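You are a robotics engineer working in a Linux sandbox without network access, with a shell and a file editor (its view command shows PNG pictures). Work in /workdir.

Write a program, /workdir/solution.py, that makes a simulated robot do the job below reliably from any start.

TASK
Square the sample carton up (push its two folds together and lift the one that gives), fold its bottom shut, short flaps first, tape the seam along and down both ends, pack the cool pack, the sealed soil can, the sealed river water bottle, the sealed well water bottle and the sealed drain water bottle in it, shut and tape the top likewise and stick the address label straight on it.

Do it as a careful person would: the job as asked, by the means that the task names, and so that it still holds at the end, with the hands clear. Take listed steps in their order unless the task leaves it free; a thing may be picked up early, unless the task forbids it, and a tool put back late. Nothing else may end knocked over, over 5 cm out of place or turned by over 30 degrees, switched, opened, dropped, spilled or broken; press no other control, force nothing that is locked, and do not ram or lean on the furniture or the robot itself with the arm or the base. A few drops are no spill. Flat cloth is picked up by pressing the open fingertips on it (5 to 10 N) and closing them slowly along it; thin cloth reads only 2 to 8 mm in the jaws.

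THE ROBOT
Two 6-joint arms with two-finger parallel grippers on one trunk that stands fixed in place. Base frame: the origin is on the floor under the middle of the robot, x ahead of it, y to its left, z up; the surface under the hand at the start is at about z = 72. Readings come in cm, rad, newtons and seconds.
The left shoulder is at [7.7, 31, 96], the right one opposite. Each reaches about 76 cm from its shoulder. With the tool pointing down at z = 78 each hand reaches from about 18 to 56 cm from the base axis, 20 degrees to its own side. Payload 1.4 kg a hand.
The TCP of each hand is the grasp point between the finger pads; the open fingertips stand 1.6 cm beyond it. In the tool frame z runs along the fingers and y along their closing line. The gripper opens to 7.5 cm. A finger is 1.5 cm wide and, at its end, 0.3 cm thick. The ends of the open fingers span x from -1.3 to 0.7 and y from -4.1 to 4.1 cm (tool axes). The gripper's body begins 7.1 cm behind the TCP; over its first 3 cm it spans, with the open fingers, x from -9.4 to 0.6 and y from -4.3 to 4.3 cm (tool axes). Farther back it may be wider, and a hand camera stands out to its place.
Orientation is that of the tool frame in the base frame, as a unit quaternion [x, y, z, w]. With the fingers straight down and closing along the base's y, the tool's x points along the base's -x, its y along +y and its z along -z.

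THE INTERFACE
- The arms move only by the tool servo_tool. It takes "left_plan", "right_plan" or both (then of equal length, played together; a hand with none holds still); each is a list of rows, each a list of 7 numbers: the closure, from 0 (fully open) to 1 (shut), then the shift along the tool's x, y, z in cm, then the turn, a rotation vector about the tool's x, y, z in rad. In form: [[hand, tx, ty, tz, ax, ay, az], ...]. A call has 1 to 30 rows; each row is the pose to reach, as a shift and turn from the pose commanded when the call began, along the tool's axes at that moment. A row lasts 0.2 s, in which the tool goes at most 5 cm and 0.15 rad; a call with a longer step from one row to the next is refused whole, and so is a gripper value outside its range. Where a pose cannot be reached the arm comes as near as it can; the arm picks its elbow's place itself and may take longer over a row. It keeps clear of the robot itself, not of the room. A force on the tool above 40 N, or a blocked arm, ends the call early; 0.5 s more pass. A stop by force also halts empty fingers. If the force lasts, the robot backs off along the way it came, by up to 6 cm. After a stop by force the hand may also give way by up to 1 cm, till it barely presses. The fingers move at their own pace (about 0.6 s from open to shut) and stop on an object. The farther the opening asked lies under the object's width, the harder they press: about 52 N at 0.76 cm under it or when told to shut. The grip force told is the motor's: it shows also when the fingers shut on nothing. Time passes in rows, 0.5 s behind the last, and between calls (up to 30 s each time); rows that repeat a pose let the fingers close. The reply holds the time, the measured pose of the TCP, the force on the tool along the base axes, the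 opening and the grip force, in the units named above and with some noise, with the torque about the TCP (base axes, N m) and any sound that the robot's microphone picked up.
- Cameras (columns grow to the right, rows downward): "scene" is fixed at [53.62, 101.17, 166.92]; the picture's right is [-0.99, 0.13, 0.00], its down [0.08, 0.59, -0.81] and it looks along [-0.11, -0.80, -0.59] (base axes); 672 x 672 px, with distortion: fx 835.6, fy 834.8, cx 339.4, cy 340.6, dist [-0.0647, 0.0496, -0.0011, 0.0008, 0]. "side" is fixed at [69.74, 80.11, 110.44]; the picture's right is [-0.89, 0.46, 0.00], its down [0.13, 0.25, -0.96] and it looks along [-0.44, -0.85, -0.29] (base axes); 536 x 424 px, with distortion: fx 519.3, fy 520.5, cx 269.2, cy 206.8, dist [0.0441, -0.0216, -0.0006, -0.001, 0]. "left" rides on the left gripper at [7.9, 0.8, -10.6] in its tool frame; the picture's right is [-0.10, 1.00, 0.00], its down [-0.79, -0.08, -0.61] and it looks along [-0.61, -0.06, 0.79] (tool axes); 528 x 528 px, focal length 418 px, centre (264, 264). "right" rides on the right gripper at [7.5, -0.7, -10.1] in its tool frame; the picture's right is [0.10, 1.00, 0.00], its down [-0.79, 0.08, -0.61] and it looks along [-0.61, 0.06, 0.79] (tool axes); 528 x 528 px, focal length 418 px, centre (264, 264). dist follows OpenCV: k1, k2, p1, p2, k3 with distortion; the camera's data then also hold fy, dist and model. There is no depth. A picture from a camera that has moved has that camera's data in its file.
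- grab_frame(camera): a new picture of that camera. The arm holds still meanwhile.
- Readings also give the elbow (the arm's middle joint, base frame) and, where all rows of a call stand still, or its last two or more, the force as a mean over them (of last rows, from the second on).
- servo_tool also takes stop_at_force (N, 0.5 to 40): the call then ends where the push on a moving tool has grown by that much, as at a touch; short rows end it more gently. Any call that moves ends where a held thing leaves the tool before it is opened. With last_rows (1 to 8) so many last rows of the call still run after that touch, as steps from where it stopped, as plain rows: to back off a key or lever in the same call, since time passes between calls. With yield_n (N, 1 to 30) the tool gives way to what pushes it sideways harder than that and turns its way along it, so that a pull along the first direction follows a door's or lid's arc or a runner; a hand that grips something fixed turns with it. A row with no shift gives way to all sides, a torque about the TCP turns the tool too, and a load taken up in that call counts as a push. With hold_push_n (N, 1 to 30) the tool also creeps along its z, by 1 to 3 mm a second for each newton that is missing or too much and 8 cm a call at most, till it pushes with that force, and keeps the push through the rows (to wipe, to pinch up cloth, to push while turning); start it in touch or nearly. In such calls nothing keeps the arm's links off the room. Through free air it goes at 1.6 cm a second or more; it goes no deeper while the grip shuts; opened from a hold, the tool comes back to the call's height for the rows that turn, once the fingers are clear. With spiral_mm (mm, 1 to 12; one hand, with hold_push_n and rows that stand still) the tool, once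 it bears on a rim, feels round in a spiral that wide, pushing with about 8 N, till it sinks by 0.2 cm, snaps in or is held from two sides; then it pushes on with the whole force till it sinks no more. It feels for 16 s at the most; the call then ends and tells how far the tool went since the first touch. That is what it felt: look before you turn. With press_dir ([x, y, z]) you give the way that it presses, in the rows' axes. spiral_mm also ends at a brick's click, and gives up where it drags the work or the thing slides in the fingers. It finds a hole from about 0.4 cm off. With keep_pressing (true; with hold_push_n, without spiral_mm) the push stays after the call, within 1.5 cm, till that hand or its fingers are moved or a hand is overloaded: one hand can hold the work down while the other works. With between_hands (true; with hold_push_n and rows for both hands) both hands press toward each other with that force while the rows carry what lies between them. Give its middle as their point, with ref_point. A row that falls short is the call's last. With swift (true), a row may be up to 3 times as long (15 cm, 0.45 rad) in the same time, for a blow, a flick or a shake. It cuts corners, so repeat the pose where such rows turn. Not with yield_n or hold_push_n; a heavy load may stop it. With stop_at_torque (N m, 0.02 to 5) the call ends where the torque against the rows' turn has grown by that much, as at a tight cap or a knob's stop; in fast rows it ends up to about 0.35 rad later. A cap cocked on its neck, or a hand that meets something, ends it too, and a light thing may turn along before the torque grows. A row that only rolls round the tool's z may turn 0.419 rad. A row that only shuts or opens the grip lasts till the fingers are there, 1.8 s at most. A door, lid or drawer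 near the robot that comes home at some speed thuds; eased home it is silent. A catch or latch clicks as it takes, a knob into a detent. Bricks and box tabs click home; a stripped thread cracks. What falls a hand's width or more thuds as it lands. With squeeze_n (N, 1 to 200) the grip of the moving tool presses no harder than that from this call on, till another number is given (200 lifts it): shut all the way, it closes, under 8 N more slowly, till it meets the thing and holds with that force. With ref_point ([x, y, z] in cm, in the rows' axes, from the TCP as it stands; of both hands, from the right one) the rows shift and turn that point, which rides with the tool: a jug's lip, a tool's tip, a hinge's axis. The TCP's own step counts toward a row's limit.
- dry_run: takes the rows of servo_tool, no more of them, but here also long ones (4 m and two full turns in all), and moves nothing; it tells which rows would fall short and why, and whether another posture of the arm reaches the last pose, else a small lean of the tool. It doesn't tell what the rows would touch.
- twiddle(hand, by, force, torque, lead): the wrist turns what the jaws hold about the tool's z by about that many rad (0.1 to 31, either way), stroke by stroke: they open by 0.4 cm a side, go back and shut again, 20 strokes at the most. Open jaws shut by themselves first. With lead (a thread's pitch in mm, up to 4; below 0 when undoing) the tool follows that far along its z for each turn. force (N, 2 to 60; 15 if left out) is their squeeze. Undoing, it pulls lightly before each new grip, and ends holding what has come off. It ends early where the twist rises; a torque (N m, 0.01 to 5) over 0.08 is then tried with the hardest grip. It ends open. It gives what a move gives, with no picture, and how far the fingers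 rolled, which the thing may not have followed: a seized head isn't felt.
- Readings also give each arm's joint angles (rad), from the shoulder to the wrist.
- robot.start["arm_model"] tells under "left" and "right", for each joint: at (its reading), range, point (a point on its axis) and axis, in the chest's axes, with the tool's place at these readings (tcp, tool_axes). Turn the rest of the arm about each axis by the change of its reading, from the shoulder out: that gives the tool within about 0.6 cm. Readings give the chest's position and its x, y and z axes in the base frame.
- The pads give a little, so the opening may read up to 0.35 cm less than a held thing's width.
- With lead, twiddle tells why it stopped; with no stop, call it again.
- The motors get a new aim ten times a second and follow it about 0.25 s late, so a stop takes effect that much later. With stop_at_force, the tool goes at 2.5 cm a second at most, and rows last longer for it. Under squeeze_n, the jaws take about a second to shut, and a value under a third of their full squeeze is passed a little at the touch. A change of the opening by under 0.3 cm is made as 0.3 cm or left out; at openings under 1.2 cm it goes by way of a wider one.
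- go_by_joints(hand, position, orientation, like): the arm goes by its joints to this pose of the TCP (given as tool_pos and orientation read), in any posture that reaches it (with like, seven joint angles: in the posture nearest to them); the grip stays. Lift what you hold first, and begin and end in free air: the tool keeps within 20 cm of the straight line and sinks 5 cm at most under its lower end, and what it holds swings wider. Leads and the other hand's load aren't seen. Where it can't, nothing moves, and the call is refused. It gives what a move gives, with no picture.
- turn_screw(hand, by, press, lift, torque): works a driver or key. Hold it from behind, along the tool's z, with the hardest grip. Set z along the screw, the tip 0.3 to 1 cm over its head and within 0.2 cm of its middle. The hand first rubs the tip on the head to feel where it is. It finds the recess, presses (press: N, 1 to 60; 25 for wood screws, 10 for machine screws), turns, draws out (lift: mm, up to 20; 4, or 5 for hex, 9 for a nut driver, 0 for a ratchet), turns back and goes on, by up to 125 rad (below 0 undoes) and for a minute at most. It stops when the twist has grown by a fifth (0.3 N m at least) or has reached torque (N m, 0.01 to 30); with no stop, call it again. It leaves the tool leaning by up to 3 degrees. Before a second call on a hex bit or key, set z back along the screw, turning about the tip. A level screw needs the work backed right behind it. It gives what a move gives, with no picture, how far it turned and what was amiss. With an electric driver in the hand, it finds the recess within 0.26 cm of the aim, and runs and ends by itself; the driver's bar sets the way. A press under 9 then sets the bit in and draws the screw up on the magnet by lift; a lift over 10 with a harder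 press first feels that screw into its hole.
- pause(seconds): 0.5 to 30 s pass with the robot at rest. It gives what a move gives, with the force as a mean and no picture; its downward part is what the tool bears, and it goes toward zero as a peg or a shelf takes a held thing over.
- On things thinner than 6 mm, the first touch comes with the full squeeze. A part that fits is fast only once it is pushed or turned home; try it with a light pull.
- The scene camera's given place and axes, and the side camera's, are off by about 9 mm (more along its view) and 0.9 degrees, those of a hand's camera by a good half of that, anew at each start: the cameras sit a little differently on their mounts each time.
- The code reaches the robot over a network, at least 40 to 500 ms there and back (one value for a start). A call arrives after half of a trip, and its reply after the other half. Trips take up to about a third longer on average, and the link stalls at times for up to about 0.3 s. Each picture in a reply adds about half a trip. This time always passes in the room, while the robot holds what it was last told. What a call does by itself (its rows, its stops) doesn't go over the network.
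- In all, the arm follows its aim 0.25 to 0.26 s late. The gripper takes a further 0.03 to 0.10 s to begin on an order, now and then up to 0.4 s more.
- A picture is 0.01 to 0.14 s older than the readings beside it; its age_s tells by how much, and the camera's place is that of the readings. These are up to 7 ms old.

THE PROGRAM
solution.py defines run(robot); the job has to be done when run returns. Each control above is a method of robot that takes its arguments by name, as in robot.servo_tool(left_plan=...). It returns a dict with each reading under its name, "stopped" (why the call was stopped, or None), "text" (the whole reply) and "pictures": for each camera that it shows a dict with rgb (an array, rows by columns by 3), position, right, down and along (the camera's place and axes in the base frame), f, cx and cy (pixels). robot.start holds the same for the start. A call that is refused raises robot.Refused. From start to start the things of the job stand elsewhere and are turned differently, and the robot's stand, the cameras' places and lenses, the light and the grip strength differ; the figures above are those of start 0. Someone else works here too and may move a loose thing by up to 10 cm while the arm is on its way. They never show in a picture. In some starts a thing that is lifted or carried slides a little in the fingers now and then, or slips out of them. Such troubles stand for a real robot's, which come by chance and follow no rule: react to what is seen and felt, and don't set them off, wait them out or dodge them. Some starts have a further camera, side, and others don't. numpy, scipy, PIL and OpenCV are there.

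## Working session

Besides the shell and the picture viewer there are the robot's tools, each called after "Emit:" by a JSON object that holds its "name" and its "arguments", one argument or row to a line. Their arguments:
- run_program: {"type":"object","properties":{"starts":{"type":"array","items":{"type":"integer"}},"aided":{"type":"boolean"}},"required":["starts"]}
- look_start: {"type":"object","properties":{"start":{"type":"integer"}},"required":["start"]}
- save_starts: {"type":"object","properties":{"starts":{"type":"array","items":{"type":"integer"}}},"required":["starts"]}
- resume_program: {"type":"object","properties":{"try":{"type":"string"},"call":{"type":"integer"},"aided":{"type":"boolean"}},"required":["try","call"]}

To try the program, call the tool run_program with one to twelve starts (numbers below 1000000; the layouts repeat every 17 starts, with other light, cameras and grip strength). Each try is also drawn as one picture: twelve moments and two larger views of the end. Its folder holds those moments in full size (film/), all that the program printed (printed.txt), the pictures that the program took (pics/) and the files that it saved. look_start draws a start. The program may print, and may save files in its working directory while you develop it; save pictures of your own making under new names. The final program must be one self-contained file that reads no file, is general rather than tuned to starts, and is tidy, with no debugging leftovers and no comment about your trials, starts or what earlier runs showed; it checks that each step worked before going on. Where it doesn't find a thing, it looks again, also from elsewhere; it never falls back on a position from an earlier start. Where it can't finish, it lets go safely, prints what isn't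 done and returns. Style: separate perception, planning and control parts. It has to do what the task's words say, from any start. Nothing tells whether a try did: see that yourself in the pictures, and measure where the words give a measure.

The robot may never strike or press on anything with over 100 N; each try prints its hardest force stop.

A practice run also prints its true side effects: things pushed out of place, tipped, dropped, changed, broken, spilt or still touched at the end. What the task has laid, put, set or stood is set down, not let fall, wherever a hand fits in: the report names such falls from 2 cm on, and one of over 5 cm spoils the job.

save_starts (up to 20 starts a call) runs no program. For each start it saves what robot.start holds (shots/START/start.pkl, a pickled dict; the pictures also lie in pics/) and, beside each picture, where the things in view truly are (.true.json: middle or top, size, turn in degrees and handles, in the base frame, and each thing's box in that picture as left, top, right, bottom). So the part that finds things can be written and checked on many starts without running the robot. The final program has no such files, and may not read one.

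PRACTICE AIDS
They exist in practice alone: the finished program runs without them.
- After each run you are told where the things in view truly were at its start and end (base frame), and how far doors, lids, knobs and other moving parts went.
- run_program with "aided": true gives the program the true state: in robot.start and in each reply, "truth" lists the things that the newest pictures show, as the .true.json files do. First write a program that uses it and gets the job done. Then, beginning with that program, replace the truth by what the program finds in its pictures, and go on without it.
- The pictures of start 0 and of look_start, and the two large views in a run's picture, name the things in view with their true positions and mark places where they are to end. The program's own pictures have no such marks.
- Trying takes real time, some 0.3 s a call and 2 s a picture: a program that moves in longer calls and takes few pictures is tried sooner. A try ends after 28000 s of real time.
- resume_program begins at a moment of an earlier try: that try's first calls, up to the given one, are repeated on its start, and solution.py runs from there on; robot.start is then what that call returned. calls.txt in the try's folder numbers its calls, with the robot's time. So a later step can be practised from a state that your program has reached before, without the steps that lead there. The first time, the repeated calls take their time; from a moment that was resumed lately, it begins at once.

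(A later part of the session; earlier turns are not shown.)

```bash
cd /workdir; cat src/c_control.py src/e_planning.py src/j_job.py
```

```text
# =====================================================================================================
# Control
# =====================================================================================================

class Stopped(Setback):
    """The robot ended a move early."""


class Load:
    """What a hand holds: its weight, its centre and covering spheres, in the tool frame."""

    def __init__(self, weight=0.0, centre=ZERO, spheres=np.zeros((0, 4))):
        self.weight, self.centre, self.spheres = weight, centre, spheres

    def wrench(self, rot):
        force = self.weight * Z + 0 * rot[..., 0]
        return np.concatenate([force, np.cross(rot @ self.centre / 100, force)], -1)


class Hands:
    """Moves both hands to true poses, allowing for the arms' offsets, softness and friction."""

    ROW_SHIFT, ROW_TURN, CALL_ROWS = 4.5, 0.14, 30

    def __init__(self, robot):
        self.robot, self.reading = robot, robot.start
        self.arms = {hand: Arm(hand) for hand in HANDS}
        self.loads = {hand: Load() for hand in HANDS}
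        self.drag = {hand: np.zeros(6) for hand in HANDS}       # -1..1: which way each joint last moved
        self.droop = {hand: np.zeros(6) for hand in HANDS}      # how far the joints rest off their command
        self.command = {hand: self.read_pose(hand) for hand in HANDS}
        self.targets = {hand: Target(*self.command[hand], FULL_GAP) for hand in HANDS}
        self.sounds = ''

    def call(self, name, **arguments):
        try:
            reply = getattr(self.robot, name)(**arguments)
        except self.robot.Refused as refusal:
            raise Setback(f'{name} was refused: {refusal}') from None
        if 'left_tool_pos' in reply:
            self.reading = reply
        self.sounds += reply['text']
        return reply

    # ---- readings

    def read_pose(self, hand):
        rot = Rotation.from_quat(self.reading[hand + '_orientation']).as_matrix()
        return np.array(self.reading[hand + '_tool_pos'], float), rot

    def read_joints(self, hand):
        return self.arms[hand].solve(*self.read_pose(hand))[0]

    def wrench(self, hand):
        target = self.targets[hand]
        return target.wrench + self.loads[hand].wrench(target.rot)

    def joints(self, hand):
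        q = self.read_joints(hand)
        return q + self.arms[hand].bending(q, self.wrench(hand), self.drag[hand])

    def pose(self, hand):
        """Where the hand truly is."""
        return Target(*self.arms[hand].pose(self.joints(hand)), self.gap(hand))

    def gap(self, hand):
        return float(self.reading[hand + '_finger_gap'])

    def lag(self, hand, offset=TIP):
        """How far a point of the tool has stayed off its target."""
        return self.pose(hand).point(offset) - self.targets[hand].point(offset)

    def spheres(self, hand):
        """Centres and radii that cover an arm and its load."""
        pose, held = self.pose(hand), self.loads[hand].spheres
        centres = self.arms[hand].spheres(self.joints(hand), self.gap(hand))
        return np.vstack([centres, pose.pos + held[:, :3] @ pose.rot.T]), np.r_[RADII, held[:, 3]]

    def heard(self, word):
        return word in self.sounds

    # ---- moves

    def adopt(self, hand):
        """Take the present pose as the hand's target."""
        pose = self.pose(hand)
        self.targets[hand] = Target(pose.pos, pose.rot, self.targets[hand].gap)

    def move(self, speed=2.0, turn_rate=7.0, ramp=3.0, rest=1, options=None, **ways):
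        """Go straight through each hand's way points, the hands in step.

        speed, turn_rate and ramp bound the cm, degrees and newtons of change in one row.
        """
        ways = {hand: way if isinstance(way, list) else [way] for hand, way in ways.items()}
        now = {hand: self.targets[hand] for hand in ways}
        paths = {hand: [] for hand in ways}
        for index in range(max(map(len, ways.values()))):
            ahead, rows = {}, 1
            for hand, way in ways.items():
                a, b = now[hand], way[min(index, len(way) - 1)]
                ahead[hand] = b if b.gap is not None else b.opened(a.gap)
                rows = max(rows, norm(b.pos - a.pos) / speed, norm(b.wrench[:3] - a.wrench[:3]) / ramp,
                           math.degrees(norm(to_rotvec(a.rot.T @ b.rot))) / turn_rate)
            rows = math.ceil(rows - 1e-6)
            for hand in ways:
                paths[hand] += [now[hand].toward(ahead[hand], (row + 1) / rows) for row in range(rows)]
            now = ahead
        self.play({hand: path + path[-1:] * rest for hand, path in paths.items()}, options)

    def follow(self, hand, postures, gap, pace=1.0):
        """Go through postures, straight in joint space."""
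        arm, path = self.arms[hand], []
        for a, b in zip(postures, postures[1:]):
            line = arm.pose(np.linspace(a, b, 8))[0]
            rows = math.ceil(max(np.abs(b - a).max() / 0.11, norm(np.diff(line, axis=0)).sum() / 3.5, 1) / pace)
            path += [Target(*arm.pose(a + (b - a) * min(1, row / rows)), gap) for row in range(1, rows + 2)]
        self.play({hand: path + path[-1:]})

    def grip(self, hand, gap, rest=2, **options):
        self.play({hand: [self.targets[hand].opened(gap)] * (1 + rest)}, options)

    def relax(self, *hands):
        """Let the hands' push fade."""
        self.move(**{hand: self.targets[hand].slack() for hand in hands})

    def settle(self, *hands, within=0.15):
        """In free air: learn how far the joints rest off their targets and make up for it."""
        off = [hand for hand in hands if norm(self.lag(hand)) > within]
        for hand in off:
            target = self.targets[hand]
            error = self.arms[hand].solve(target.pos, target.rot)[0] - self.joints(hand)
            self.droop[hand] = np.clip(self.droop[hand] + 0.8 * error, -0.03, 0.03)
        if off:
            self.move(**{hand: self.targets[hand] for hand in off})

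    def commands(self, hand, path):
        """The poses to ask for so that the soft arm comes to the path's targets."""
        arm, path = self.arms[hand], [self.targets[hand]] + path
        rots = np.array([target.rot for target in path])
        q = arm.solve(np.array([target.pos for target in path]), rots)[0]
        wrench = np.array([target.wrench for target in path]) + self.loads[hand].wrench(rots)
        drags = [self.drag[hand]]
        for step in np.diff(q, axis=0):
            drags.append(np.clip(drags[-1] + step / math.radians(0.4), -1, 1))
        self.drag[hand], drags = drags[-1], np.array(drags)
        q += arm.torques(q, wrench) / STIFFNESS + STICTION * drags + self.droop[hand] - arm.bending(q, wrench, drags)
        return list(zip(*arm.pose(np.clip(q[1:], JOINT_LOW + 0.01, JOINT_HIGH - 0.01))))

    def play(self, paths, options=None):
        """Send each hand's targets as rows; a row is split where its command would step too far."""
        wanted = {hand: self.commands(hand, path) for hand, path in paths.items()}
        now, rows = {hand: self.command[hand] for hand in paths}, []
        for index in range(len(next(iter(paths.values())))):
            steps = {hand: (wanted[hand][index][0] - pos, to_rotvec(rot.T @ wanted[hand][index][1]))
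                     for hand, (pos, rot) in now.items()}
            parts = math.ceil(max(1, *(max(norm(shift) / self.ROW_SHIFT, norm(twist) / self.ROW_TURN)
                                       for shift, twist in steps.values())))
            for share in np.arange(1, parts + 1) / parts:
                rows.append({hand: (pos + share * steps[hand][0], rot @ from_rotvec(share * steps[hand][1]),
                                    paths[hand][index]) for hand, (pos, rot) in now.items()})
            now = {hand: wanted[hand][index] for hand in paths}
        for first in range(0, len(rows), self.CALL_ROWS):
            self.send(rows[first:first + self.CALL_ROWS], options or {})

    def send(self, rows, options):
        plans = {}
        for hand in rows[0]:
            origin, axes = self.command[hand]
            plans[hand + '_plan'] = [
                [float(np.clip(1 - target.gap / FULL_GAP, 0, 1)), *((pos - origin) @ axes).tolist(),
                 *to_rotvec(axes.T @ rot).tolist()] for pos, rot, target in (row[hand] for row in rows)]
        reply = self.call('servo_tool', **plans, **options)
        for hand, (pos, rot, target) in rows[-1].items():
            self.command[hand], self.targets[hand] = (pos, rot), target
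        trouble = reply['stopped'] or next((key for key in reply if 'out of reach' in key), None)
        if trouble:
            for hand in rows[-1]:
                self.command[hand] = self.read_pose(hand)
                self.adopt(hand)
            raise Stopped(trouble)


# =====================================================================================================
# Planning
# =====================================================================================================

RANDOM = np.random.default_rng(1)
SPREAD_TIP = FROM_TIP > 2.4                                         # spheres that must never touch the work
TAPER = np.clip(FROM_TIP / 10, 0.3, 1)[SPREAD_TIP]                  # near the tips less room will do
JOINT_SWEEP = np.array([45, 45, 38, 24, 18, 10.0])                  # cm that the hand goes for one rad


class World:
    """Everything on the table, as last seen."""

    def __init__(self):
        self.table = None
        self.leaflet, self.feeder, self.gun, self.carton = Leaflet(), make_feeder(), make_gun(), make_flat_carton()
        self.bottles = [make_bottle(f'{water} water bottle', colour)
                        for water, colour in (('river', BLUE), ('well', GREEN), ('drain', RED))]
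        self.items = [make_cool_pack(), make_can()] + self.bottles

    def things(self):
        return [self.leaflet, self.feeder, self.gun, self.carton] + self.items

    def solids(self, *without):
        """All obstacles but these things. Until the leaflet is found, all space at its height is one."""
        if self.leaflet.place is None:
            return [Solid([60, 0, TABLE_Z], [200, 200, Leaflet.HEIGHT + 1])]
        return self.table.surroundings() + [solid for thing in self.things() if thing.place is not None
                                            and thing not in without for solid in thing.solids()]


def room_left(arm, q, gap, solids, work=(), other=None, held=None):
    """How much room (cm) an arm has in these postures.

    The fingertips may touch the table and the `work`, but not the `solids`. `other` holds the other
    arm's spheres, `held` those of a load in the tool frame.
    """
    spheres = arm.spheres(q, gap)
    outer, radii = spheres[..., SPREAD_TIP, :], RADII[SPREAD_TIP]
    room = [trunk_clearance(spheres) - 1.5, clearance(spheres, RADII, solids),
            ((outer[..., 2] - radii - TABLE_Z) / TAPER).min(-1)]
    room += [((solid.distance(outer) - radii) / TAPER).min(-1) for solid in work]
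    if other is not None:
        room.append(separation(spheres, RADII, *other))
    if held is not None and len(held):
        pos, rot = arm.pose(q)
        load = pos[..., None, :] + held[:, :3] @ np.swapaxes(rot, -1, -2)
        links = slice(len(HAND) + 4, None)
        room += [clearance(load, held[:, 3], [*solids, *work, *TRUNK, *SHOULDERS]),
                 (load[..., 2] - held[:, 3] - TABLE_Z).min(-1),
                 separation(load, held[:, 3], spheres[..., links, :], RADII[links])]
        if other is not None:
            room.append(separation(load, held[:, 3], *other))
    return np.min(room, 0)


def ease(arm, pos, rot, gap, solids, **conditions):
    """Like room_left, for poses of the tool; nearness to the joints' limits counts as lack of room."""
    q, leeway = arm.solve(pos, rot)
    room, open_to = np.array(20 * leeway), leeway > 0
    if open_to.any():
        room[open_to] = np.minimum(room[open_to], room_left(arm, q[open_to], gap, solids, **conditions))
    return room


def plan_route(arm, start, goal, room, wanted=3.0):
    """Postures from start to goal between which `room` (a function of postures) stays ample."""
    ends = np.array([start, goal])
    end_room = np.minimum(room(ends), wanted) - 0.4

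    def slack(q):
        away = (np.abs(q[..., None, :] - ends) * JOINT_SWEEP).max(-1)
        outward = arm.chain(q)[0][..., 4, :] - arm.base
        radial = (outward * heading(np.degrees(arm.sign * q[..., 0]))).sum(-1)
        return np.minimum(room(q) - np.minimum(wanted, (end_room + 0.1 * away).min(-1)), radial - 6)

    def free(a, b):
        line = np.linspace(a, b, 3 + int(norm((b - a) * JOINT_SWEEP) / 1.5))
        return slack(line[::6]).min() > 0 and slack(line).min() > 0

    if free(start, goal):
        return [start, goal]
    nodes = [ends]
    for pos, rot in zip(*arm.pose(ends)):
        shifts = grid((0, 4, 9, 16), (0, 4, 9, 16))[1:] @ [Z, -rot[:, 2]]
        q, leeway = arm.solve(pos + shifts, rot)
        nodes.append(q[leeway > 0.02])
    for spread in (0.15, 0.3, 0.6):
        nodes.append(start + RANDOM.uniform(-0.2, 1.2, (90, 1)) * (goal - start) + RANDOM.normal(0, spread, (90, 6))
                     - spread * np.array([0, 0.8, 0.3, 0, 0, 0]))
    nodes = np.vstack(nodes)
    nodes = nodes[((slack(nodes) > 0) & (arm.leeway(nodes) > 0.05)) | (np.arange(len(nodes)) < 2)]
    cost, checked = norm((nodes[:, None] - nodes) * JOINT_SWEEP) + 6, set()
    cost[0, 1] = cost[1, 0] = np.inf
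    for _ in range(700):
        before = dijkstra(cost, indices=1, return_predecessors=True)[1]
        if before[0] < 0:
            break
        route = [0]
        while route[-1] != 1:
            route.append(before[route[-1]])
        for a, b in zip(route, route[1:]):
            if (a, b) not in checked and not free(nodes[a], nodes[b]):
                cost[a, b] = cost[b, a] = np.inf
                break
            checked.add((a, b))
        else:
            return list(nodes[route])
    if wanted > 1.6:
        return plan_route(arm, start, goal, room, wanted / 2)
    raise Setback('no free way for the arm')


# ---- views

def in_sight(eyes, points, solids):
    """Whether no solid stands between each eye (n, 3) and each point (m, 3)."""
    shares = np.linspace(0.05, 0.9, 18)[:, None]
    lines = eyes[:, None, None] + shares * (points[:, None] - eyes[:, None, None])
    return clearance(lines, 0.0, [*solids, *TRUNK, *SHOULDERS]) > 0.6


def image_points(arm, mount, q, points):
    """Where points (m, 3) fall in a hand's camera: x / z, y / z and z, for each posture."""
    pos, rot = arm.pose(q)
    seen = (points - (pos + rot @ mount[0])[:, None]) @ (rot @ mount[1])
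    return np.concatenate([seen[..., :2] / np.maximum(seen[..., 2:], 1), seen[..., 2:]], -1)


def sample_views(arm, mount, points, distances, solids, other, count=3000, lowest=35):
    """Free postures whose camera looks at one of the points, and which of the points each one sees."""
    rise = np.degrees(np.arcsin(RANDOM.uniform(sin(lowest), 1, count)))
    axes = aim(RANDOM.uniform(0, 360, count), rise, RANDOM.uniform(0, 360, count))
    eye = RANDOM.choice(points, count) - RANDOM.uniform(*distances, (count, 1)) * axes[..., 2]
    rot = axes @ spin(0, -0.22) @ mount[1].T
    pos = eye - rot @ mount[0]
    free = ease(arm, pos, rot, FULL_GAP, solids, other=other) > 3.5
    q = arm.solve(pos[free], rot[free])[0]
    x, y, depth = np.moveaxis(image_points(arm, mount, q, points), -1, 0)
    framed = (depth > 10) & (np.abs(x) < 0.54) & (y > -0.54) & (y < np.where(np.abs(x) < 0.17, 0.2, -0.15))
    return q, framed, eye[free]


def calibration_views(arm, mount, landmarks, solids, other, count):
    """Postures whose views of the landmarks tell the most about the joints' offsets."""
    q, seen, eyes = sample_views(arm, mount, landmarks, (22, 48), solids, other)
    seen &= in_sight(eyes, landmarks, solids)
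    base = image_points(arm, mount, q, landmarks)
    changes = [image_points(arm, mount, q + step, landmarks) for step in np.diag(OFFSET_SPREAD)]
    changes += [image_points(arm, mount, q, landmarks + shift) for shift in (X, Y)]
    slopes = (np.stack(changes, -1) - base[..., None])[:, :, :2] * (300 * seen[..., None, None])
    news, known, chosen = np.einsum('nmia,nmib->nab', slopes, slopes), np.eye(8), []
    for _ in range(min(count, len(q))):
        best = np.trace(np.linalg.inv(known + news)[:, :6, :6] * np.outer(*[OFFSET_SPREAD * JOINT_SWEEP] * 2),
                        axis1=1, axis2=2).argmin()
        chosen.append(q[best])
        known, news[best] = known + news[best], 0
    return sorted(chosen, key=lambda posture: posture[5])


# =====================================================================================================
# The job
# =====================================================================================================

PARKED = np.array([-0.6, 0.0, 1.35, 1.1, 1.57, 0.0])
OVERVIEWS = {LEFT: [((35, 42, 124), (45, 42)), ((42, 25, 124), (58, 18)), ((36, 14, 124), (38, -2))],
             RIGHT: [((20, -60, 117), (12, -54)), ((38, -38, 124), (45, -40)), ((34, -18, 122), (32, -18))]}


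class Worker:
    """The robot with its senses and its map of the table: travelling, looking and finding."""

    def __init__(self, robot):
        self.hands = Hands(robot)
        self.eyes = Eyes(self.hands)
        self.world = World()
        self.arms = self.hands.arms

    # ---- travelling

    def travel(self, hand, goal, gap=None, without=()):
        """Take a hand round all obstacles to a target or a posture."""
        hands, arm = self.hands, self.arms[hand]
        if isinstance(goal, Target):
            gap = goal.gap
            goal, leeway = arm.solve(goal.pos, goal.rot)
            if leeway < 0:
                raise Setback('a pose is out of reach')
        now = hands.targets[hand]
        gap = now.gap if gap is None else gap
        solids, other, widest = self.world.solids(*without), hands.spheres(OTHER[hand]), max(gap, hands.gap(hand))
        route = plan_route(arm, arm.solve(now.pos, now.rot)[0], goal,
                           lambda q: room_left(arm, q, widest, solids, other=other, held=hands.loads[hand].spheres))
        hands.follow(hand, route, gap, 0.6 if hands.loads[hand].weight else 1.0)

    def park(self, *hands):
        for hand in hands:
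            self.travel(hand, PARKED)

    # ---- looking

    def overview(self, hand, eye, spot):
        """The easiest posture that puts a hand's camera at `eye`, looking at a spot on the table."""
        arm, (offset, tilt) = self.arms[hand], self.eyes.mount(hand)
        line = np.array([*spot, TABLE_Z]) - eye
        rot = aim(bearing(line), np.degrees(np.arcsin(-unit(line)[2])), np.arange(0, 360, 10)) @ spin(0, -0.1) @ tilt.T
        pos = eye - rot @ offset
        q = arm.solve(pos, rot)[0]
        return q[(np.minimum(ease(arm, pos, rot, FULL_GAP, []), 4) - 0.3 * np.abs(q[:, 5])).argmax()]

    def look_at(self, hand, points, distances=(25, 38), without=(), unlike=()):
        """A picture from a viewpoint that shows as many of the points as may be, away from earlier ones."""
        arm, points = self.arms[hand], np.atleast_2d(points)
        q, seen, eyes = sample_views(arm, self.eyes.mount(hand), points.mean(0, keepdims=True), distances,
                                     self.world.solids(), self.hands.spheres(OTHER[hand]), 1500)
        if not len(q):
            return None
        x, y, _ = np.moveaxis(image_points(arm, self.eyes.mount(hand), q, points), -1, 0)
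        seen = (np.abs(x) < 0.6) & (y > -0.6) & (y < np.where(np.abs(x) < 0.2, 0.3, -0.1))
        seen &= in_sight(eyes, points, self.world.solids(*without))
        score = (4 * seen.mean(1) + unit(eyes - points.mean(0))[:, 2]
                 - norm((q - self.hands.joints(hand)) * JOINT_SWEEP) / 80)
        for picture in unlike:
            score -= np.maximum(0, 1 - norm(eyes - picture.pos) / 20)
        self.travel(hand, q[score.argmax()], FULL_GAP)
        return self.eyes.take(hand)

    # ---- the first survey

    def survey(self):
        """Calibrate arms and cameras, and map the table."""
        world, pictures = self.world, []
        for views in zip(OVERVIEWS[LEFT], OVERVIEWS[RIGHT]):
            for hand, view in zip(HANDS, views):
                self.hands.follow(hand, [self.hands.joints(hand), self.overview(hand, *view)], FULL_GAP)
                pictures.append(self.eyes.take(hand))
        pictures.append(self.eyes.take('scene'))
        singles = [Survey([picture], (40, 0), 65) for picture in pictures]
        for bottle in world.bottles:
            bottle.place = consensus(bottle, singles)
        world.carton.place = Survey(pictures, (35, -5), 65).search(world.carton, np.arange(-195, -14, 6))[0]
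        landmarks = [thing for thing in (world.carton, *world.bottles) if thing.place is not None]
        sightings = self.sight_all(landmarks, pictures)
        calibrate(self.eyes, pictures, sightings)
        self.map_table(pictures)
        spots = np.vstack([world.carton.place.world(cuboid(FLAT_ENDS, (-FLAT_SIDE, FLAT_SIDE), (2,)))]
                          + [bottle.place.at(0, 0, 8.5) for bottle in world.bottles if bottle.place is not None])
        for hand in HANDS:
            self.park(OTHER[hand])
            for posture in calibration_views(self.arms[hand], self.eyes.mount(hand), spots, world.solids(),
                                             self.hands.spheres(OTHER[hand]), 6):
                self.travel(hand, posture)
                pictures.append(self.eyes.take(hand))
                sightings += self.sight_all(landmarks, pictures[-1:])
        self.park(RIGHT)
        pictures.append(self.eyes.take('scene'))
        self.residual = calibrate(self.eyes, pictures, sightings + self.sight_all(landmarks, pictures[-1:]))
        for hand in HANDS:
            self.hands.adopt(hand)
        self.map_table(pictures)
        self.pictures = pictures

    @staticmethod
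    def sight_all(things, pictures):
        sightings = [(thing, picture, sight(thing, picture)) for thing in things for picture in pictures]
        return [sighting for sighting in sightings if sighting[2] is not None]

    def map_table(self, pictures):
        world, survey = self.world, Survey(pictures, (35, -5), 90)
        world.table = find_table(survey)
        facing = world.table.place.yaw - 90
        cells = np.dstack([survey.points, np.full(survey.points.shape[:2], TABLE_Z)])
        allowed = world.table.inset(cells) > 0
        turns = {world.leaflet: facing + np.arange(-12, 13, 4), world.carton: facing + np.arange(-90, 90, 5)}
        self.scores = {}
        for thing in [world.leaflet, world.carton, world.feeder, world.gun, *world.bottles, *world.items[:2]]:
            place, score = survey.search(thing, turns.get(thing), allowed)
            thing.place, quality = measure(thing, place, pictures)
            self.scores[thing.name] = score, quality
            for solid in thing.solids():
                allowed &= solid.distance(cells) > 0
```

```bash
cd /workdir; cat src/d_perception.py; cat dev/devrun.py dev/todo.py dev/build dev/stub.py tmp/off.py tmp/t1.py
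```

```text
# =====================================================================================================
# Perception
# =====================================================================================================

def log_colours(rgb):
    """Per pixel: log of red over green, of blue over green, and of green."""
    logs = np.log(cv2.GaussianBlur(rgb.astype(np.float32), (0, 0), 0.8) + 4)
    return np.stack([logs[..., 0] - logs[..., 1], logs[..., 2] - logs[..., 1], logs[..., 1]], -1)


def table_colour(colours):
    """The colour of the green table top in this picture, or None if little of it shows."""
    red, blue, light = np.moveaxis(colours, -1, 0)
    green = (np.abs(red + blue + 0.38) < 0.22) & (np.abs(red - blue) < 0.4) & (light > 4.3)
    return np.median(colours[green], 0) if green.sum() > 8000 else None


def classify(colours):
    """Classes of pixels, from colours taken relative to the table's."""
    red, blue, light = np.moveaxis(colours, -1, 0)
    violet = blue + 0.45 * red
    rules = [(RED, (red > 0.5) & (blue > -0.2)),
             (GREEN, (red < -0.24) & (blue < -0.12)),
             (BLUE, (blue > 0.36) & (violet > 0.34) & (red < 0.05)),
             (AZURE, (blue > 0.24) & (red < -0.17)),
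             (CARD, (0.79 * red - 0.61 * blue > 0.23) & (blue < -0.1) & (light > -1.3)),
             (TABLE, (red + blue < 0.085) & (np.abs(red - blue) < 0.22) & (light > -0.9)),
             (DARK, light < -0.55),
             (PALE, light > 0.05)]
    return np.select([rule for _, rule in rules], [kind for kind, _ in rules], PLAIN).astype(np.uint8)


def camera_pose(data):
    left, _, right = np.linalg.svd(np.array([data['right'], data['down'], data['along']], float).T)
    return np.array(data['position'], float), left @ right


class Picture:
    """The classes of a picture's pixels, with the camera that took it."""

    def __init__(self, name, data, classes, posture):
        self.name, self.classes = name, classes
        self.posture = posture                  # of a hand: joint readings, wrench and drag
        self.pos, self.rot = camera_pose(data)
        self.focal = np.array([data['f'], data.get('fy', data['f'])], float)
        self.centre = np.array([data['cx'], data['cy']], float)
        self.distortion = np.array(data.get('dist', np.zeros(5)), float)

    def depth(self, points):
        return (points - self.pos) @ self.rot[:, 2]

    def project(self, points):
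        seen = (points - self.pos) @ self.rot
        xy = np.clip(seen[..., :2] / np.maximum(seen[..., 2:], 0.1), -3, 3)
        if self.distortion.any():
            k1, k2, p1, p2, k3 = self.distortion
            square = np.minimum((xy ** 2).sum(-1, keepdims=True), 1.2)
            xy = xy * (1 + square * (k1 + square * (k2 + square * k3)) + 2 * xy @ [[p2], [p1]]) + square * [p2, p1]
        return xy * self.focal + self.centre

    def sample(self, pixels):
        rows, columns = self.classes.shape
        x, y = np.moveaxis(np.rint(pixels).astype(int), -1, 0)
        inside = (x >= 0) & (x < columns) & (y >= 0) & (y < rows)
        return np.where(inside, self.classes[np.clip(y, 0, rows - 1), np.clip(x, 0, columns - 1)], HIDDEN)

    def classes_at(self, points):
        return np.where(self.depth(points) > 3, self.sample(self.project(points)), HIDDEN)

    def hide(self, centres, radii, only=SEEN):
        """Mark as hidden the pixels of some classes that these spheres cover."""
        cover = np.zeros(self.classes.shape, np.uint8)
        for pixel, depth, radius in zip(self.project(centres), self.depth(centres), radii):
            if depth > radius + 0.5:
                cv2.circle(cover, tuple(int(x) for x in pixel), int(self.focal[0] * radius / depth), 1, -1)
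        self.classes[(cover > 0) & among(self.classes, only)] = HIDDEN


def among(classes, wanted):
    return np.isin(np.arange(HIDDEN + 1), list(wanted))[classes]


BEAM_BALLS = patch((-6, 13.7), (-41.3, 41.3), 82.4, 3.0)


class Eyes:
    """Takes pictures and knows where the cameras truly are."""

    def __init__(self, hands):
        self.hands = hands
        self.told_mounts, self.reference = {}, {}
        self.mount_errors = {name: np.zeros(6) for name in (*HANDS, 'scene')}
        for hand in HANDS:
            pos, rot = hands.read_pose(hand)
            eye, axes = camera_pose(hands.reading['pictures'][hand])
            self.told_mounts[hand] = (eye - pos) @ rot, rot.T @ axes
        self.told_mounts['scene'] = camera_pose(hands.reading['pictures']['scene'])

    def mount(self, name):
        """A hand camera's pose in its tool frame, or the scene camera's in the base frame."""
        (pos, rot), error = self.told_mounts[name], self.mount_errors[name]
        return pos + error[:3], rot @ from_rotvec(error[3:])

    def aim_cameras(self, pictures):
        """Give the pictures their cameras' true poses."""
        for name in self.told_mounts:
            own = [picture for picture in pictures if picture.name == name]
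            pos, rot = (np.array([part] * len(own)) for part in self.mount(name))
            if own and name in HANDS:
                arm, (q, wrench, drag) = self.hands.arms[name], np.stack([picture.posture for picture in own], 1)
                origin, axes = arm.pose(q + arm.bending(q, wrench, drag))
                pos, rot = origin + apply(axes, pos), axes @ rot
            for picture, pose in zip(own, zip(pos, rot)):
                picture.pos, picture.rot = pose

    def take(self, name):
        data = self.hands.call('grab_frame', camera=name)['pictures'][name]
        colours = log_colours(data['rgb'])
        reference = table_colour(colours)
        if reference is not None:
            self.reference.setdefault(name, []).append(reference)
        reference = np.median(self.reference.get(name, [[-0.08, -0.14, 5.05]]), 0)
        posture = None
        if name in HANDS:
            (eye, axes), (offset, tilt) = camera_pose(data), self.told_mounts[name]
            joints = self.hands.arms[name].solve(eye - axes @ tilt.T @ offset, axes @ tilt.T)[0]
            posture = np.array([joints, self.hands.wrench(name), self.hands.drag[name]])
        picture = Picture(name, data, classify(colours - reference), posture)
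        self.aim_cameras([picture])
        self.hide_robot(picture)
        return picture

    def hide_robot(self, picture):
        picture.hide(BEAM_BALLS, np.full(len(BEAM_BALLS), 5.0), DULL)
        for hand in HANDS:
            centres, radii = (part[:len(RADII)] for part in self.hands.spheres(hand))
            picture.hide(centres, radii + (0.7 if hand == picture.name else 2.5), DULL)
            if hand != picture.name:
                picture.hide(centres[len(HAND):], radii[len(HAND):] + 1, {PALE})


# ---- searching by pattern

class Survey:
    """What a set of pictures shows on level planes over a square of the table."""

    CELL = 0.4

    def __init__(self, pictures, middle, reach):
        self.pictures, self.planes = pictures, {}
        self.corner, self.size = np.asarray(middle[:2]) - reach, int(2 * reach / self.CELL) + 1
        self.points = self.CELL * np.stack(np.indices((self.size, self.size)), -1) + self.corner

    def votes(self, height, wanted):
        """From -1 to 1 for each cell: whether the pictures that see it show these classes there."""
        if height not in self.planes:
            points = np.dstack([self.points, np.full(self.points.shape[:2], TABLE_Z + height)])
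            self.planes[height] = np.array([picture.classes_at(points) for picture in self.pictures], np.uint8)
        classes = self.planes[height]
        seen = (classes != HIDDEN).sum(0)
        return ((2 * among(classes, wanted).sum(0) - seen) / np.maximum(seen, 1)).astype(np.float32)

    def search(self, thing, yaws=None, allowed=None):
        """The place where the thing's pattern fits best, and how well, up to 1."""
        if yaws is None:
            yaws = np.arange(0, thing.period, 6) if thing.period else [0]
        pad = int(34 / self.CELL)
        maps = [np.pad(self.votes(points[0, 2], wanted), pad) for points, wanted in thing.pattern]
        best = None, -1.0
        for yaw in yaws:
            score = np.zeros((self.size, self.size), np.float32)
            for (points, _), votes in zip(thing.pattern, maps):
                shifts = pad + np.rint(points @ spin(2, math.radians(yaw)).T / self.CELL).astype(int)
                score += sum(votes[i:i + self.size, j:j + self.size] for i, j, _ in shifts) / len(points)
            score = cv2.blur(score, (3, 3)) / len(maps)
            if allowed is not None:
                score[~allowed] = -1
            cell = np.unravel_index(score.argmax(), score.shape)
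            if score[cell] > best[1]:
                best = Place(*self.points[cell], yaw), float(score[cell])
        return best


# ---- measuring by outline

class Edges:
    """Points on a model's outline, each matched to an edge in a picture."""

    SPACING = 5

    def __init__(self, picture, pieces, inside, outside, reach):
        """pieces: convex sets of points, base frame; reach: how far (cm) to look for the edges."""
        self.picture = picture
        vertices = np.vstack(pieces)
        self.ends, self.shares, self.normals = self.trace(pieces)
        self.expected = len(self.shares)
        pixels = picture.project(self.points(vertices))
        span = int(np.clip(reach * picture.focal[0] / max(picture.depth(vertices.mean(0)), 8), 3, 90))
        steps = np.arange(-span - 6, span + 4)
        classes = picture.sample(pixels[:, None] + steps[:, None] * self.normals[:, None])
        within, beyond = among(classes, inside), among(classes, outside)

        def window(mask, shift):
            return mask[:, 6 + shift:7 + shift + 2 * span]

        found = (window(beyond, 0) & window(beyond, 1) & window(beyond, 2) & ~window(beyond, -1)
                 & (sum(window(within, -k).astype(int) for k in range(1, 7)) >= 3))
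        gaps = sum((~window(within, -k)).astype(int) for k in (1, 2))
        nearest = np.where(found, np.abs(steps[6:-3] - 0.5), 1e3).argmin(1)
        rows = np.arange(len(nearest))
        good = found[rows, nearest]
        offsets = steps[6:-3][nearest] - 0.5 - 0.5 * gaps[rows, nearest]
        self.visible = int((classes[:, span + 2:span + 11] != HIDDEN).all(1).sum())
        self.pixels = (pixels + offsets[:, None] * self.normals)[good]
        self.ends, self.shares, self.normals = self.ends[good], self.shares[good], self.normals[good]

    def trace(self, pieces):
        """Sample the outline of the pieces: vertex pairs, shares between them, outward normals."""
        cover = np.zeros(self.picture.classes.shape, np.uint8)
        ends, shares, normals, pixels, first = [], [], [], [], 0
        for piece in pieces:
            if self.picture.depth(piece).min() > 2:
                flat = self.picture.project(piece)
                hull = cv2.convexHull(flat.astype(np.float32), returnPoints=False)[:, 0]
                cv2.fillConvexPoly(cover, np.rint(flat[hull] * 8).astype(np.int32), 1, shift=3)
                walked = np.r_[0, np.cumsum(norm(flat[np.roll(hull, -1)] - flat[hull]))]
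                marks = (np.arange(max(12, int(walked[-1] / self.SPACING))) + 0.5)
                side, share = np.divmod(np.interp(marks * walked[-1] / len(marks), walked, range(len(walked))), 1)
                a, b = hull[side.astype(int) % len(hull)], np.roll(hull, -1)[side.astype(int) % len(hull)]
                along = unit(flat[b] - flat[a] + 1e-9)
                ends.append(first + np.c_[a, b])
                shares.append(share)
                normals.append(np.c_[along[:, 1], -along[:, 0]])
                pixels.append(flat[a] + share[:, None] * (flat[b] - flat[a]))
            first += len(piece)
        if not ends:
            return np.zeros((0, 2), int), np.zeros(0), np.zeros((0, 2))
        ends, shares, normals, pixels = (np.concatenate(part) for part in (ends, shares, normals, pixels))
        x, y = np.rint(pixels + 2 * normals).astype(int).T
        free = (x >= 0) & (x < cover.shape[1]) & (y >= 0) & (y < cover.shape[0])
        free[free] = cover[y[free], x[free]] == 0
        return ends[free], shares[free], normals[free]

    def points(self, vertices):
        a, b = vertices[self.ends[:, 0]], vertices[self.ends[:, 1]]
        return a + self.shares[:, None] * (b - a)

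    def errors(self, vertices):
        """How far (pixels) the model's outline lies off the matched edges."""
        return ((self.picture.project(self.points(vertices)) - self.pixels) * self.normals).sum(-1)


def fit_outlines(shape, start, spread, pictures, reaches=(1.2, 0.6, 0.4)):
    """Fit a model to the edges in the pictures.

    shape(numbers) gives the outlines as a Thing has them, in the base frame; `spread` tells how far
    each number may lie off `start`. Returns the numbers and the share of the outline that fits.
    """
    start, spread = np.array(start, float), np.array(spread, float)
    steps, quality = np.zeros(len(start)), 0.0
    for reach in reaches:
        matches = [[Edges(picture, *outline, reach) for picture in pictures]
                   for outline in shape(start + steps * spread)]

        def errors(trial):
            outlines = shape(start + trial * spread)
            return np.concatenate([edges.errors(np.vstack(outline[0])) for outline, row in zip(outlines, matches)
                                   for edges in row])

        steps = least_squares(lambda trial: np.r_[errors(trial), 2 * trial], steps, loss='cauchy',
                              f_scale=max(1.5, 3 * reach), max_nfev=12).x
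        visible = sum(edges.visible for row in matches for edges in row)
        quality = (np.abs(errors(steps)) < 3).sum() / max(visible, 10)
    return start + steps * spread, quality


def placed_outlines(thing, numbers):
    place = Place(*numbers)
    return [([place.world(piece) for piece in pieces], *classes) for pieces, *classes in thing.outlines]


def measure(thing, place, pictures, spread=1.0):
    """Refine a thing's place by its outline."""
    numbers, quality = fit_outlines(lambda trial: placed_outlines(thing, trial), place.numbers,
                                    [spread, spread, 6 * spread if thing.period else 1e-3], pictures)
    return Place(*numbers), quality


def find_table(survey):
    """The rectangle of the table top, with u pointing away from the robot."""
    green = cv2.morphologyEx((survey.votes(0.0, {TABLE}) > 0.3).astype(np.uint8), cv2.MORPH_OPEN, np.ones((5, 5)))
    count, labels = cv2.connectedComponents(green)
    near = norm(survey.points) < 65
    if count < 2 or not labels[near].any():
        raise Setback('no table in sight')
    top = survey.points[labels == 1 + np.bincount(labels[near])[1:].argmax()]
    centre, sizes, angle = cv2.minAreaRect(top.astype(np.float32))
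    return Table(Place(*centre, wrap(angle + (90 if sizes[0] > sizes[1] else 0), 180)), np.sort(sizes) / 2)


# ---- calibration

OFFSET_SPREAD = np.radians([1.0, 1.0, 1.3, 2.4, 2.2, 2.4])
MOUNT_SPREAD = np.r_[[0.45] * 3, np.radians([0.35] * 3)]
FINGER_ENDS = np.array([[0.35, -3.9, 1.6], [0.35, 3.9, 1.6]])       # open, as the hand's camera sees them


def finger_ends(pictures):
    """The pixels of the open fingers' ends, which alone stay put in all pictures of a hand."""
    still = np.all([among(picture.classes, DULL | {HIDDEN}) for picture in pictures], 0).astype(np.uint8)
    _, labels = cv2.connectedComponents(cv2.morphologyEx(still, cv2.MORPH_OPEN, np.ones((3, 3))))
    ends = []
    for columns in (slice(60, 250), slice(280, 470)):
        y, x = np.nonzero(labels[150:300, columns] == labels[-20, labels.shape[1] // 2])
        ends.append([columns.start + x[y < y.min() + 4].mean(), 150 + y.min()] if len(y) else [np.nan] * 2)
    return np.array(ends)


def sight(thing, picture):
    """Where one uncalibrated picture shows a thing whose place is roughly known, or None."""
    yaws = thing.place.yaw + np.arange(-12, 13, 3) if thing.period else None
    survey = Survey([picture], thing.place.origin, 6 + thing.radius)
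    place, score = survey.search(thing, yaws, norm(survey.points - thing.place.origin[:2]) < 6)
    if score < (0.3 if thing.period else 0.55):
        return None
    place, quality = measure(thing, place, [picture])
    return place if quality > 0.6 else None


def consensus(thing, surveys):
    """The place on which most of the single pictures' surveys agree, or None."""
    finds = [(place, score) for place, score in (survey.search(thing) for survey in surveys) if score > 0.5]
    groups = [[(other, score) for other, score in finds if other.distance(place) < 6] for place, _ in finds]
    if not groups:
        return None
    group = max(groups, key=lambda members: sum(score ** 2 for _, score in members))
    return Place(*np.median([place.origin[:2] for place, _ in group], 0))


def calibrate(eyes, pictures, sightings):
    """Find the joints' offsets, the cameras' mounts and the things' places that explain the sightings.

    sightings: (thing, picture, the place where that picture alone shows the thing).
    """
    arms = eyes.hands.arms
    things = list(dict.fromkeys(thing for thing, _, _ in sightings))
    own = {hand: [picture for picture in pictures if picture.name == hand] for hand in HANDS}
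    fingers = {hand: (own[hand][0], finger_ends(own[hand])) for hand in HANDS}
    starts = np.array([thing.place.numbers for thing in things])
    spread = np.concatenate([OFFSET_SPREAD] * 2 + [MOUNT_SPREAD] * 2 + [2 * MOUNT_SPREAD]
                            + [[10, 10, 20]] * len(things))
    matches = [(thing, Edges(picture, *placed_outlines(thing, place.numbers)[0], 0.6))
               for thing, picture, place in sightings]

    def adopt(steps):
        parts = (steps * spread)[:30].reshape(5, 6)
        arms[LEFT].offset, arms[RIGHT].offset = parts[:2]
        eyes.mount_errors = dict(zip((*HANDS, 'scene'), parts[2:]))
        eyes.aim_cameras(pictures)
        for thing, numbers in zip(things, starts + (steps * spread)[30:].reshape(-1, 3)):
            thing.place = Place(*numbers)

    def errors(steps):
        adopt(steps)
        vertices = {thing: thing.place.world(np.vstack(thing.outlines[0][0])) for thing in things}
        parts = [edges.errors(vertices[thing]) for thing, edges in matches]
        for hand, (picture, pixels) in fingers.items():
            pos, rot = eyes.mount(hand)
            seen = (FINGER_ENDS - pos) @ rot
            parts.append(np.nan_to_num(seen[:, :2] / seen[:, 2:] * picture.focal + picture.centre - pixels).ravel())
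        return parts

    # The errors along one outline go together, so a long outline counts as a few points. An outline
    # that stays far off, as when its thing was moved meanwhile, loses its weight.
    steps = np.zeros(len(spread))
    for tolerance in (60, 12, 4, 2.5):
        weights = np.concatenate([np.full(len(part), (len(part) + 1) ** -0.3 / (1 + (part / tolerance) ** 2).mean())
                                  for part in errors(steps) if len(part)])
        steps = least_squares(lambda trial: np.r_[weights * np.concatenate(errors(trial)), trial], steps,
                              max_nfev=3).x
    return float(np.median(np.abs(np.concatenate(errors(steps)))))


"""dev harness: logging, checkpoints, truth. dev/todo.py: RESUME=(try,call) or None; main(job)"""
import sys,os,glob,pickle,shutil,traceback,time
import sol
from sol import *
np.set_printoptions(precision=1,suppress=True,linewidth=200)
class S: n=0; truth={}; last={}; job=None; free=[]
short=lambda n:n.replace('sample ','').replace('sealed ','').replace('red ','').replace('carton leaflet','leaflet')
def note(r):
    if 'truth' in r: S.last={short(x['name']):x for x in r['truth']}; S.truth.update(S.last)
f=lambda v,n=1:','.join(f'{x:.{n}f}' for x in v)
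def where():
    fr=[x for x in traceback.extract_stack() if x.filename.endswith(('sol.py','todo.py')) and x.name not in ('call','send','play','move','follow','grip','take','relax','settle','travel','main','<lambda>')]
    return f'{fr[-1].name}:{fr[-1].lineno}' if fr else 'todo'
_call,_send=Hands.call,Hands.send
def call(s,name,**k):
    S.n+=1; r=_call(s,name,**k); note(r); S.reply=r
    if name=='grab_frame': print(f'#{S.n} pic',k['camera'],where())
    return r
def send(s,rows,opt):
    err=''
    try: _send(s,rows,opt)
    except Stopped as e: err='STOP '+str(e)[:90]; raise
    finally:
        out=[]
        for h,(_,_,g) in rows[-1].items():
            p=s.pose(h); out.append(f"{h[0].upper()} {f(g.point(),0)} e{f(p.point()-g.point())} a{np.degrees(norm(to_rotvec(p.rot@g.rot.T))):.0f} g{s.gap(h):.1f}"+(f' F{f(g.wrench[:3],0)}' if g.wrench.any() else ''))
            if not g.wrench.any() and not s.loads[h].weight and not err: S.free.append((h,s.arms[h].solve(*s.command[h])[0],s.read_joints(h),s.drag[h].copy(),where()))
        x=[l[:110] for l in S.reply['text'].split('\n') if not l.startswith(('t:','stops so far','stopped in','left_','right_','chest','left joints allow','right joints allow'))]
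        print(f'#{S.n}',where(),' | '.join(out),err,*x)
Hands.call,Hands.send=call,send
def checkpoint(tag=''):
    os.makedirs('state',exist_ok=True); h=S.job.hands; r,h.robot=h.robot,None; h.reading={k:v for k,v in h.reading.items() if k!='pictures'}
    pickle.dump((S.job.__dict__,S.truth,S.last),open(f'state/{S.n}.pkl','wb')); h.robot=r; print(f'== checkpoint {S.n} {tag} t={h.reading["t"]:.0f}')
def snap(cam='scene'): S.job.hands.call('grab_frame',camera=cam)
def say(*a): print(*a); print(*a,file=S.out)
def off(thing):
    x=S.truth.get(thing.name)
    if x is None or thing.place is None: return np.full(3,np.nan)
    d=thing.place.numbers-[*x['centre'][:2],x['yaw']]; return np.r_[d[:2],wrap(d[2],thing.period) if thing.period else 0]
def flaps():
    c=S.truth['carton']; s=f"   T {c['centre']} yaw {c['yaw']:.0f} tilt {c['tilt']}{'' if 'carton' in S.last else ' (old)'} |"
    for k,x in sorted(S.last.items()):
        if 'now' in x and k.startswith('carton'): w=k.split()[1:]; s+=' '+w[0][0].upper()+w[1][0]+f"={x['now']:.0f}"
    print(s)
def run(robot):
    for n in ('todo','sol'): shutil.copy(f'/workdir/dev/{n}.py',f'{n}_copy.py')
    S.out=sys.stdout; sys.stdout=open('log.txt','w',buffering=1)
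    import todo
    try:
        cls=getattr(sol,'Job',Worker)
        if robot.start.get('t',1)>0.01:
            tr,n=todo.RESUME; d,S.truth,S.last=pickle.load(open(glob.glob(f'/workdir/runs/{tr}*/state/{n}.pkl')[0],'rb'))
            S.job=cls.__new__(cls); S.job.__dict__.update(d); S.job.hands.robot=robot; S.n=n
        else: S.job=cls(robot); note(robot.start)
        todo.main(S.job)
    except Exception:
        say('ABORT',''.join(traceback.format_exception(*sys.exc_info())[-3:])[-600:])
        try: snap()
        except Exception: pass
    finally:
        checkpoint('end'); pickle.dump(S.free,open('free.pkl','wb')); sys.stdout=S.out
from devrun import *
RESUME=None
def main(j):
    j.survey()
    say('res %.2f'%j.residual,'table',j.world.table.place.numbers,j.world.table.half)
    for t in j.world.things(): print(t.name,off(t),np.round(j.scores[t.name],2))
#!/bin/bash
# builds dev/sol.py from src; "build final" also writes solution.py
cat /workdir/src/[a-z]_*.py > /workdir/dev/sol.py
if [ "$1" = final ]; then cp /workdir/dev/sol.py /workdir/solution.py; else cp /workdir/dev/stub.py /workdir/solution.py; fi
python3 -m py_compile /workdir/dev/sol.py
import sys; sys.path.insert(0,'/workdir/dev')
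def run(robot):
    import devrun; devrun.run(robot)
"""offline replay of the survey data"""
import sys,glob,pickle,time; sys.path.insert(0,'/workdir/dev')
from sol import *
np.set_printoptions(precision=2,suppress=True,linewidth=200)
PAL=np.uint8([[170,170,170],[120,200,120],[60,130,200],[0,0,255],[0,140,0],[255,0,0],[255,200,0],[40,40,40],[255,255,255],[120,0,120]])
class Fake:
    Refused=KeyError
    def grab_frame(s,camera): return {'text':'','pictures':{camera:s.pic}}
def replay(n,extra=None):
    d=glob.glob(f'/workdir/runs/05[23]_start{n}')[0]; data,sc,T=pickle.load(open(d+'/data.pkl','rb'))
    r=Fake(); r.start=pickle.load(open(f'/workdir/shots/{n}/start.pkl','rb')); H=Hands(r); E=Eyes(H); pics=[]
    for i,x in enumerate(data):
        r.pic=dict(x[2],rgb=cv2.imread(f'{d}/v{i:02d}.png')[...,::-1]); H.reading=x[1]; p=E.take(x[0]); p.tag=x[5]; p.rgb=r.pic['rgb']; pics.append(p)
    r.pic=dict(sc,rgb=cv2.imread(f'{d}/scene.png')[...,::-1]); p=E.take('scene'); p.tag='survey'; p.rgb=r.pic['rgb']; pics.append(p)
    return H,E,pics,T
def montage(ims,cols,size=400):
    ims=[cv2.resize(i,(size,size),interpolation=cv2.INTER_AREA) for i in ims]; ims+=[ims[0]*0]*(-len(ims)%cols)
    cv2.imwrite('/workdir/tmp/z.png',np.vstack([np.hstack(ims[i:i+cols]) for i in range(0,len(ims),cols)]))
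if __name__=='__main__':
    ims=[]
    for n,k in ((1,-1),(7,-1),(12,-1),(16,-1),(0,1),(2,2),(5,4),(9,0),(3,8),(4,15),(6,7),(11,17)):
        H,E,pics,T=replay(n); ims.append(PAL[pics[k].classes])
    montage(ims,4)
from off import *
import devrun
for n in map(int,sys.argv[1:]):
    H,E,pics,T=replay(n); j=Worker.__new__(Worker); j.hands,j.eyes,j.world,j.arms=H,E,World(),H.arms; w=j.world; devrun.S.truth={devrun.short(k):v for k,v in T.items()}
    import sol; sol.finger_ends=lambda p: np.full((2,2),np.nan)
    t0=time.time(); P=[p for p in pics if p.tag=='survey']; singles=[Survey([p],(40,0),65) for p in P]
    for b in w.bottles: b.place=consensus(b,singles)
    w.carton.place=Survey(P,(35,-5),65).search(w.carton,np.arange(-195,-14,6))[0]
    r=calibrate(E,P,j.sight_all([w.carton]+[b for b in w.bottles if b.place],P)); t1=time.time(); j.map_table(P); t2=time.time()
    print(n,'%.1f t%.0f,%.0f'%(r,t1-t0,t2-t1),w.table.place.numbers.round(),w.table.half.round(),' '.join(f'{t.name[:4]}:{norm(devrun.off(t)[:2]):.1f}/{devrun.off(t)[2]:.0f}({j.scores[t.name][0]*10:.0f},{j.scores[t.name][1]*10:.0f})' for t in w.things()))
    if n==0:
        spots=np.vstack([w.carton.place.world(cuboid(FLAT_ENDS,(-FLAT_SIDE,FLAT_SIDE),(2,)))]+[b.place.at(0,0,8.5) for b in w.bottles])
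        for h in HANDS:
            t0=time.time(); A=H.arms[h]; oth=(H.arms[OTHER[h]].spheres(PARKED),RADII); V=calibration_views(A,E.mount(h),spots,w.solids(),oth,6); t1=time.time()
            print(t1-t0,[len(plan_route(A,a,b,lambda q: room_left(A,q,7.5,w.solids(),other=oth))) for a,b in zip([PARKED]+V,V+[PARKED])],time.time()-t1)
```

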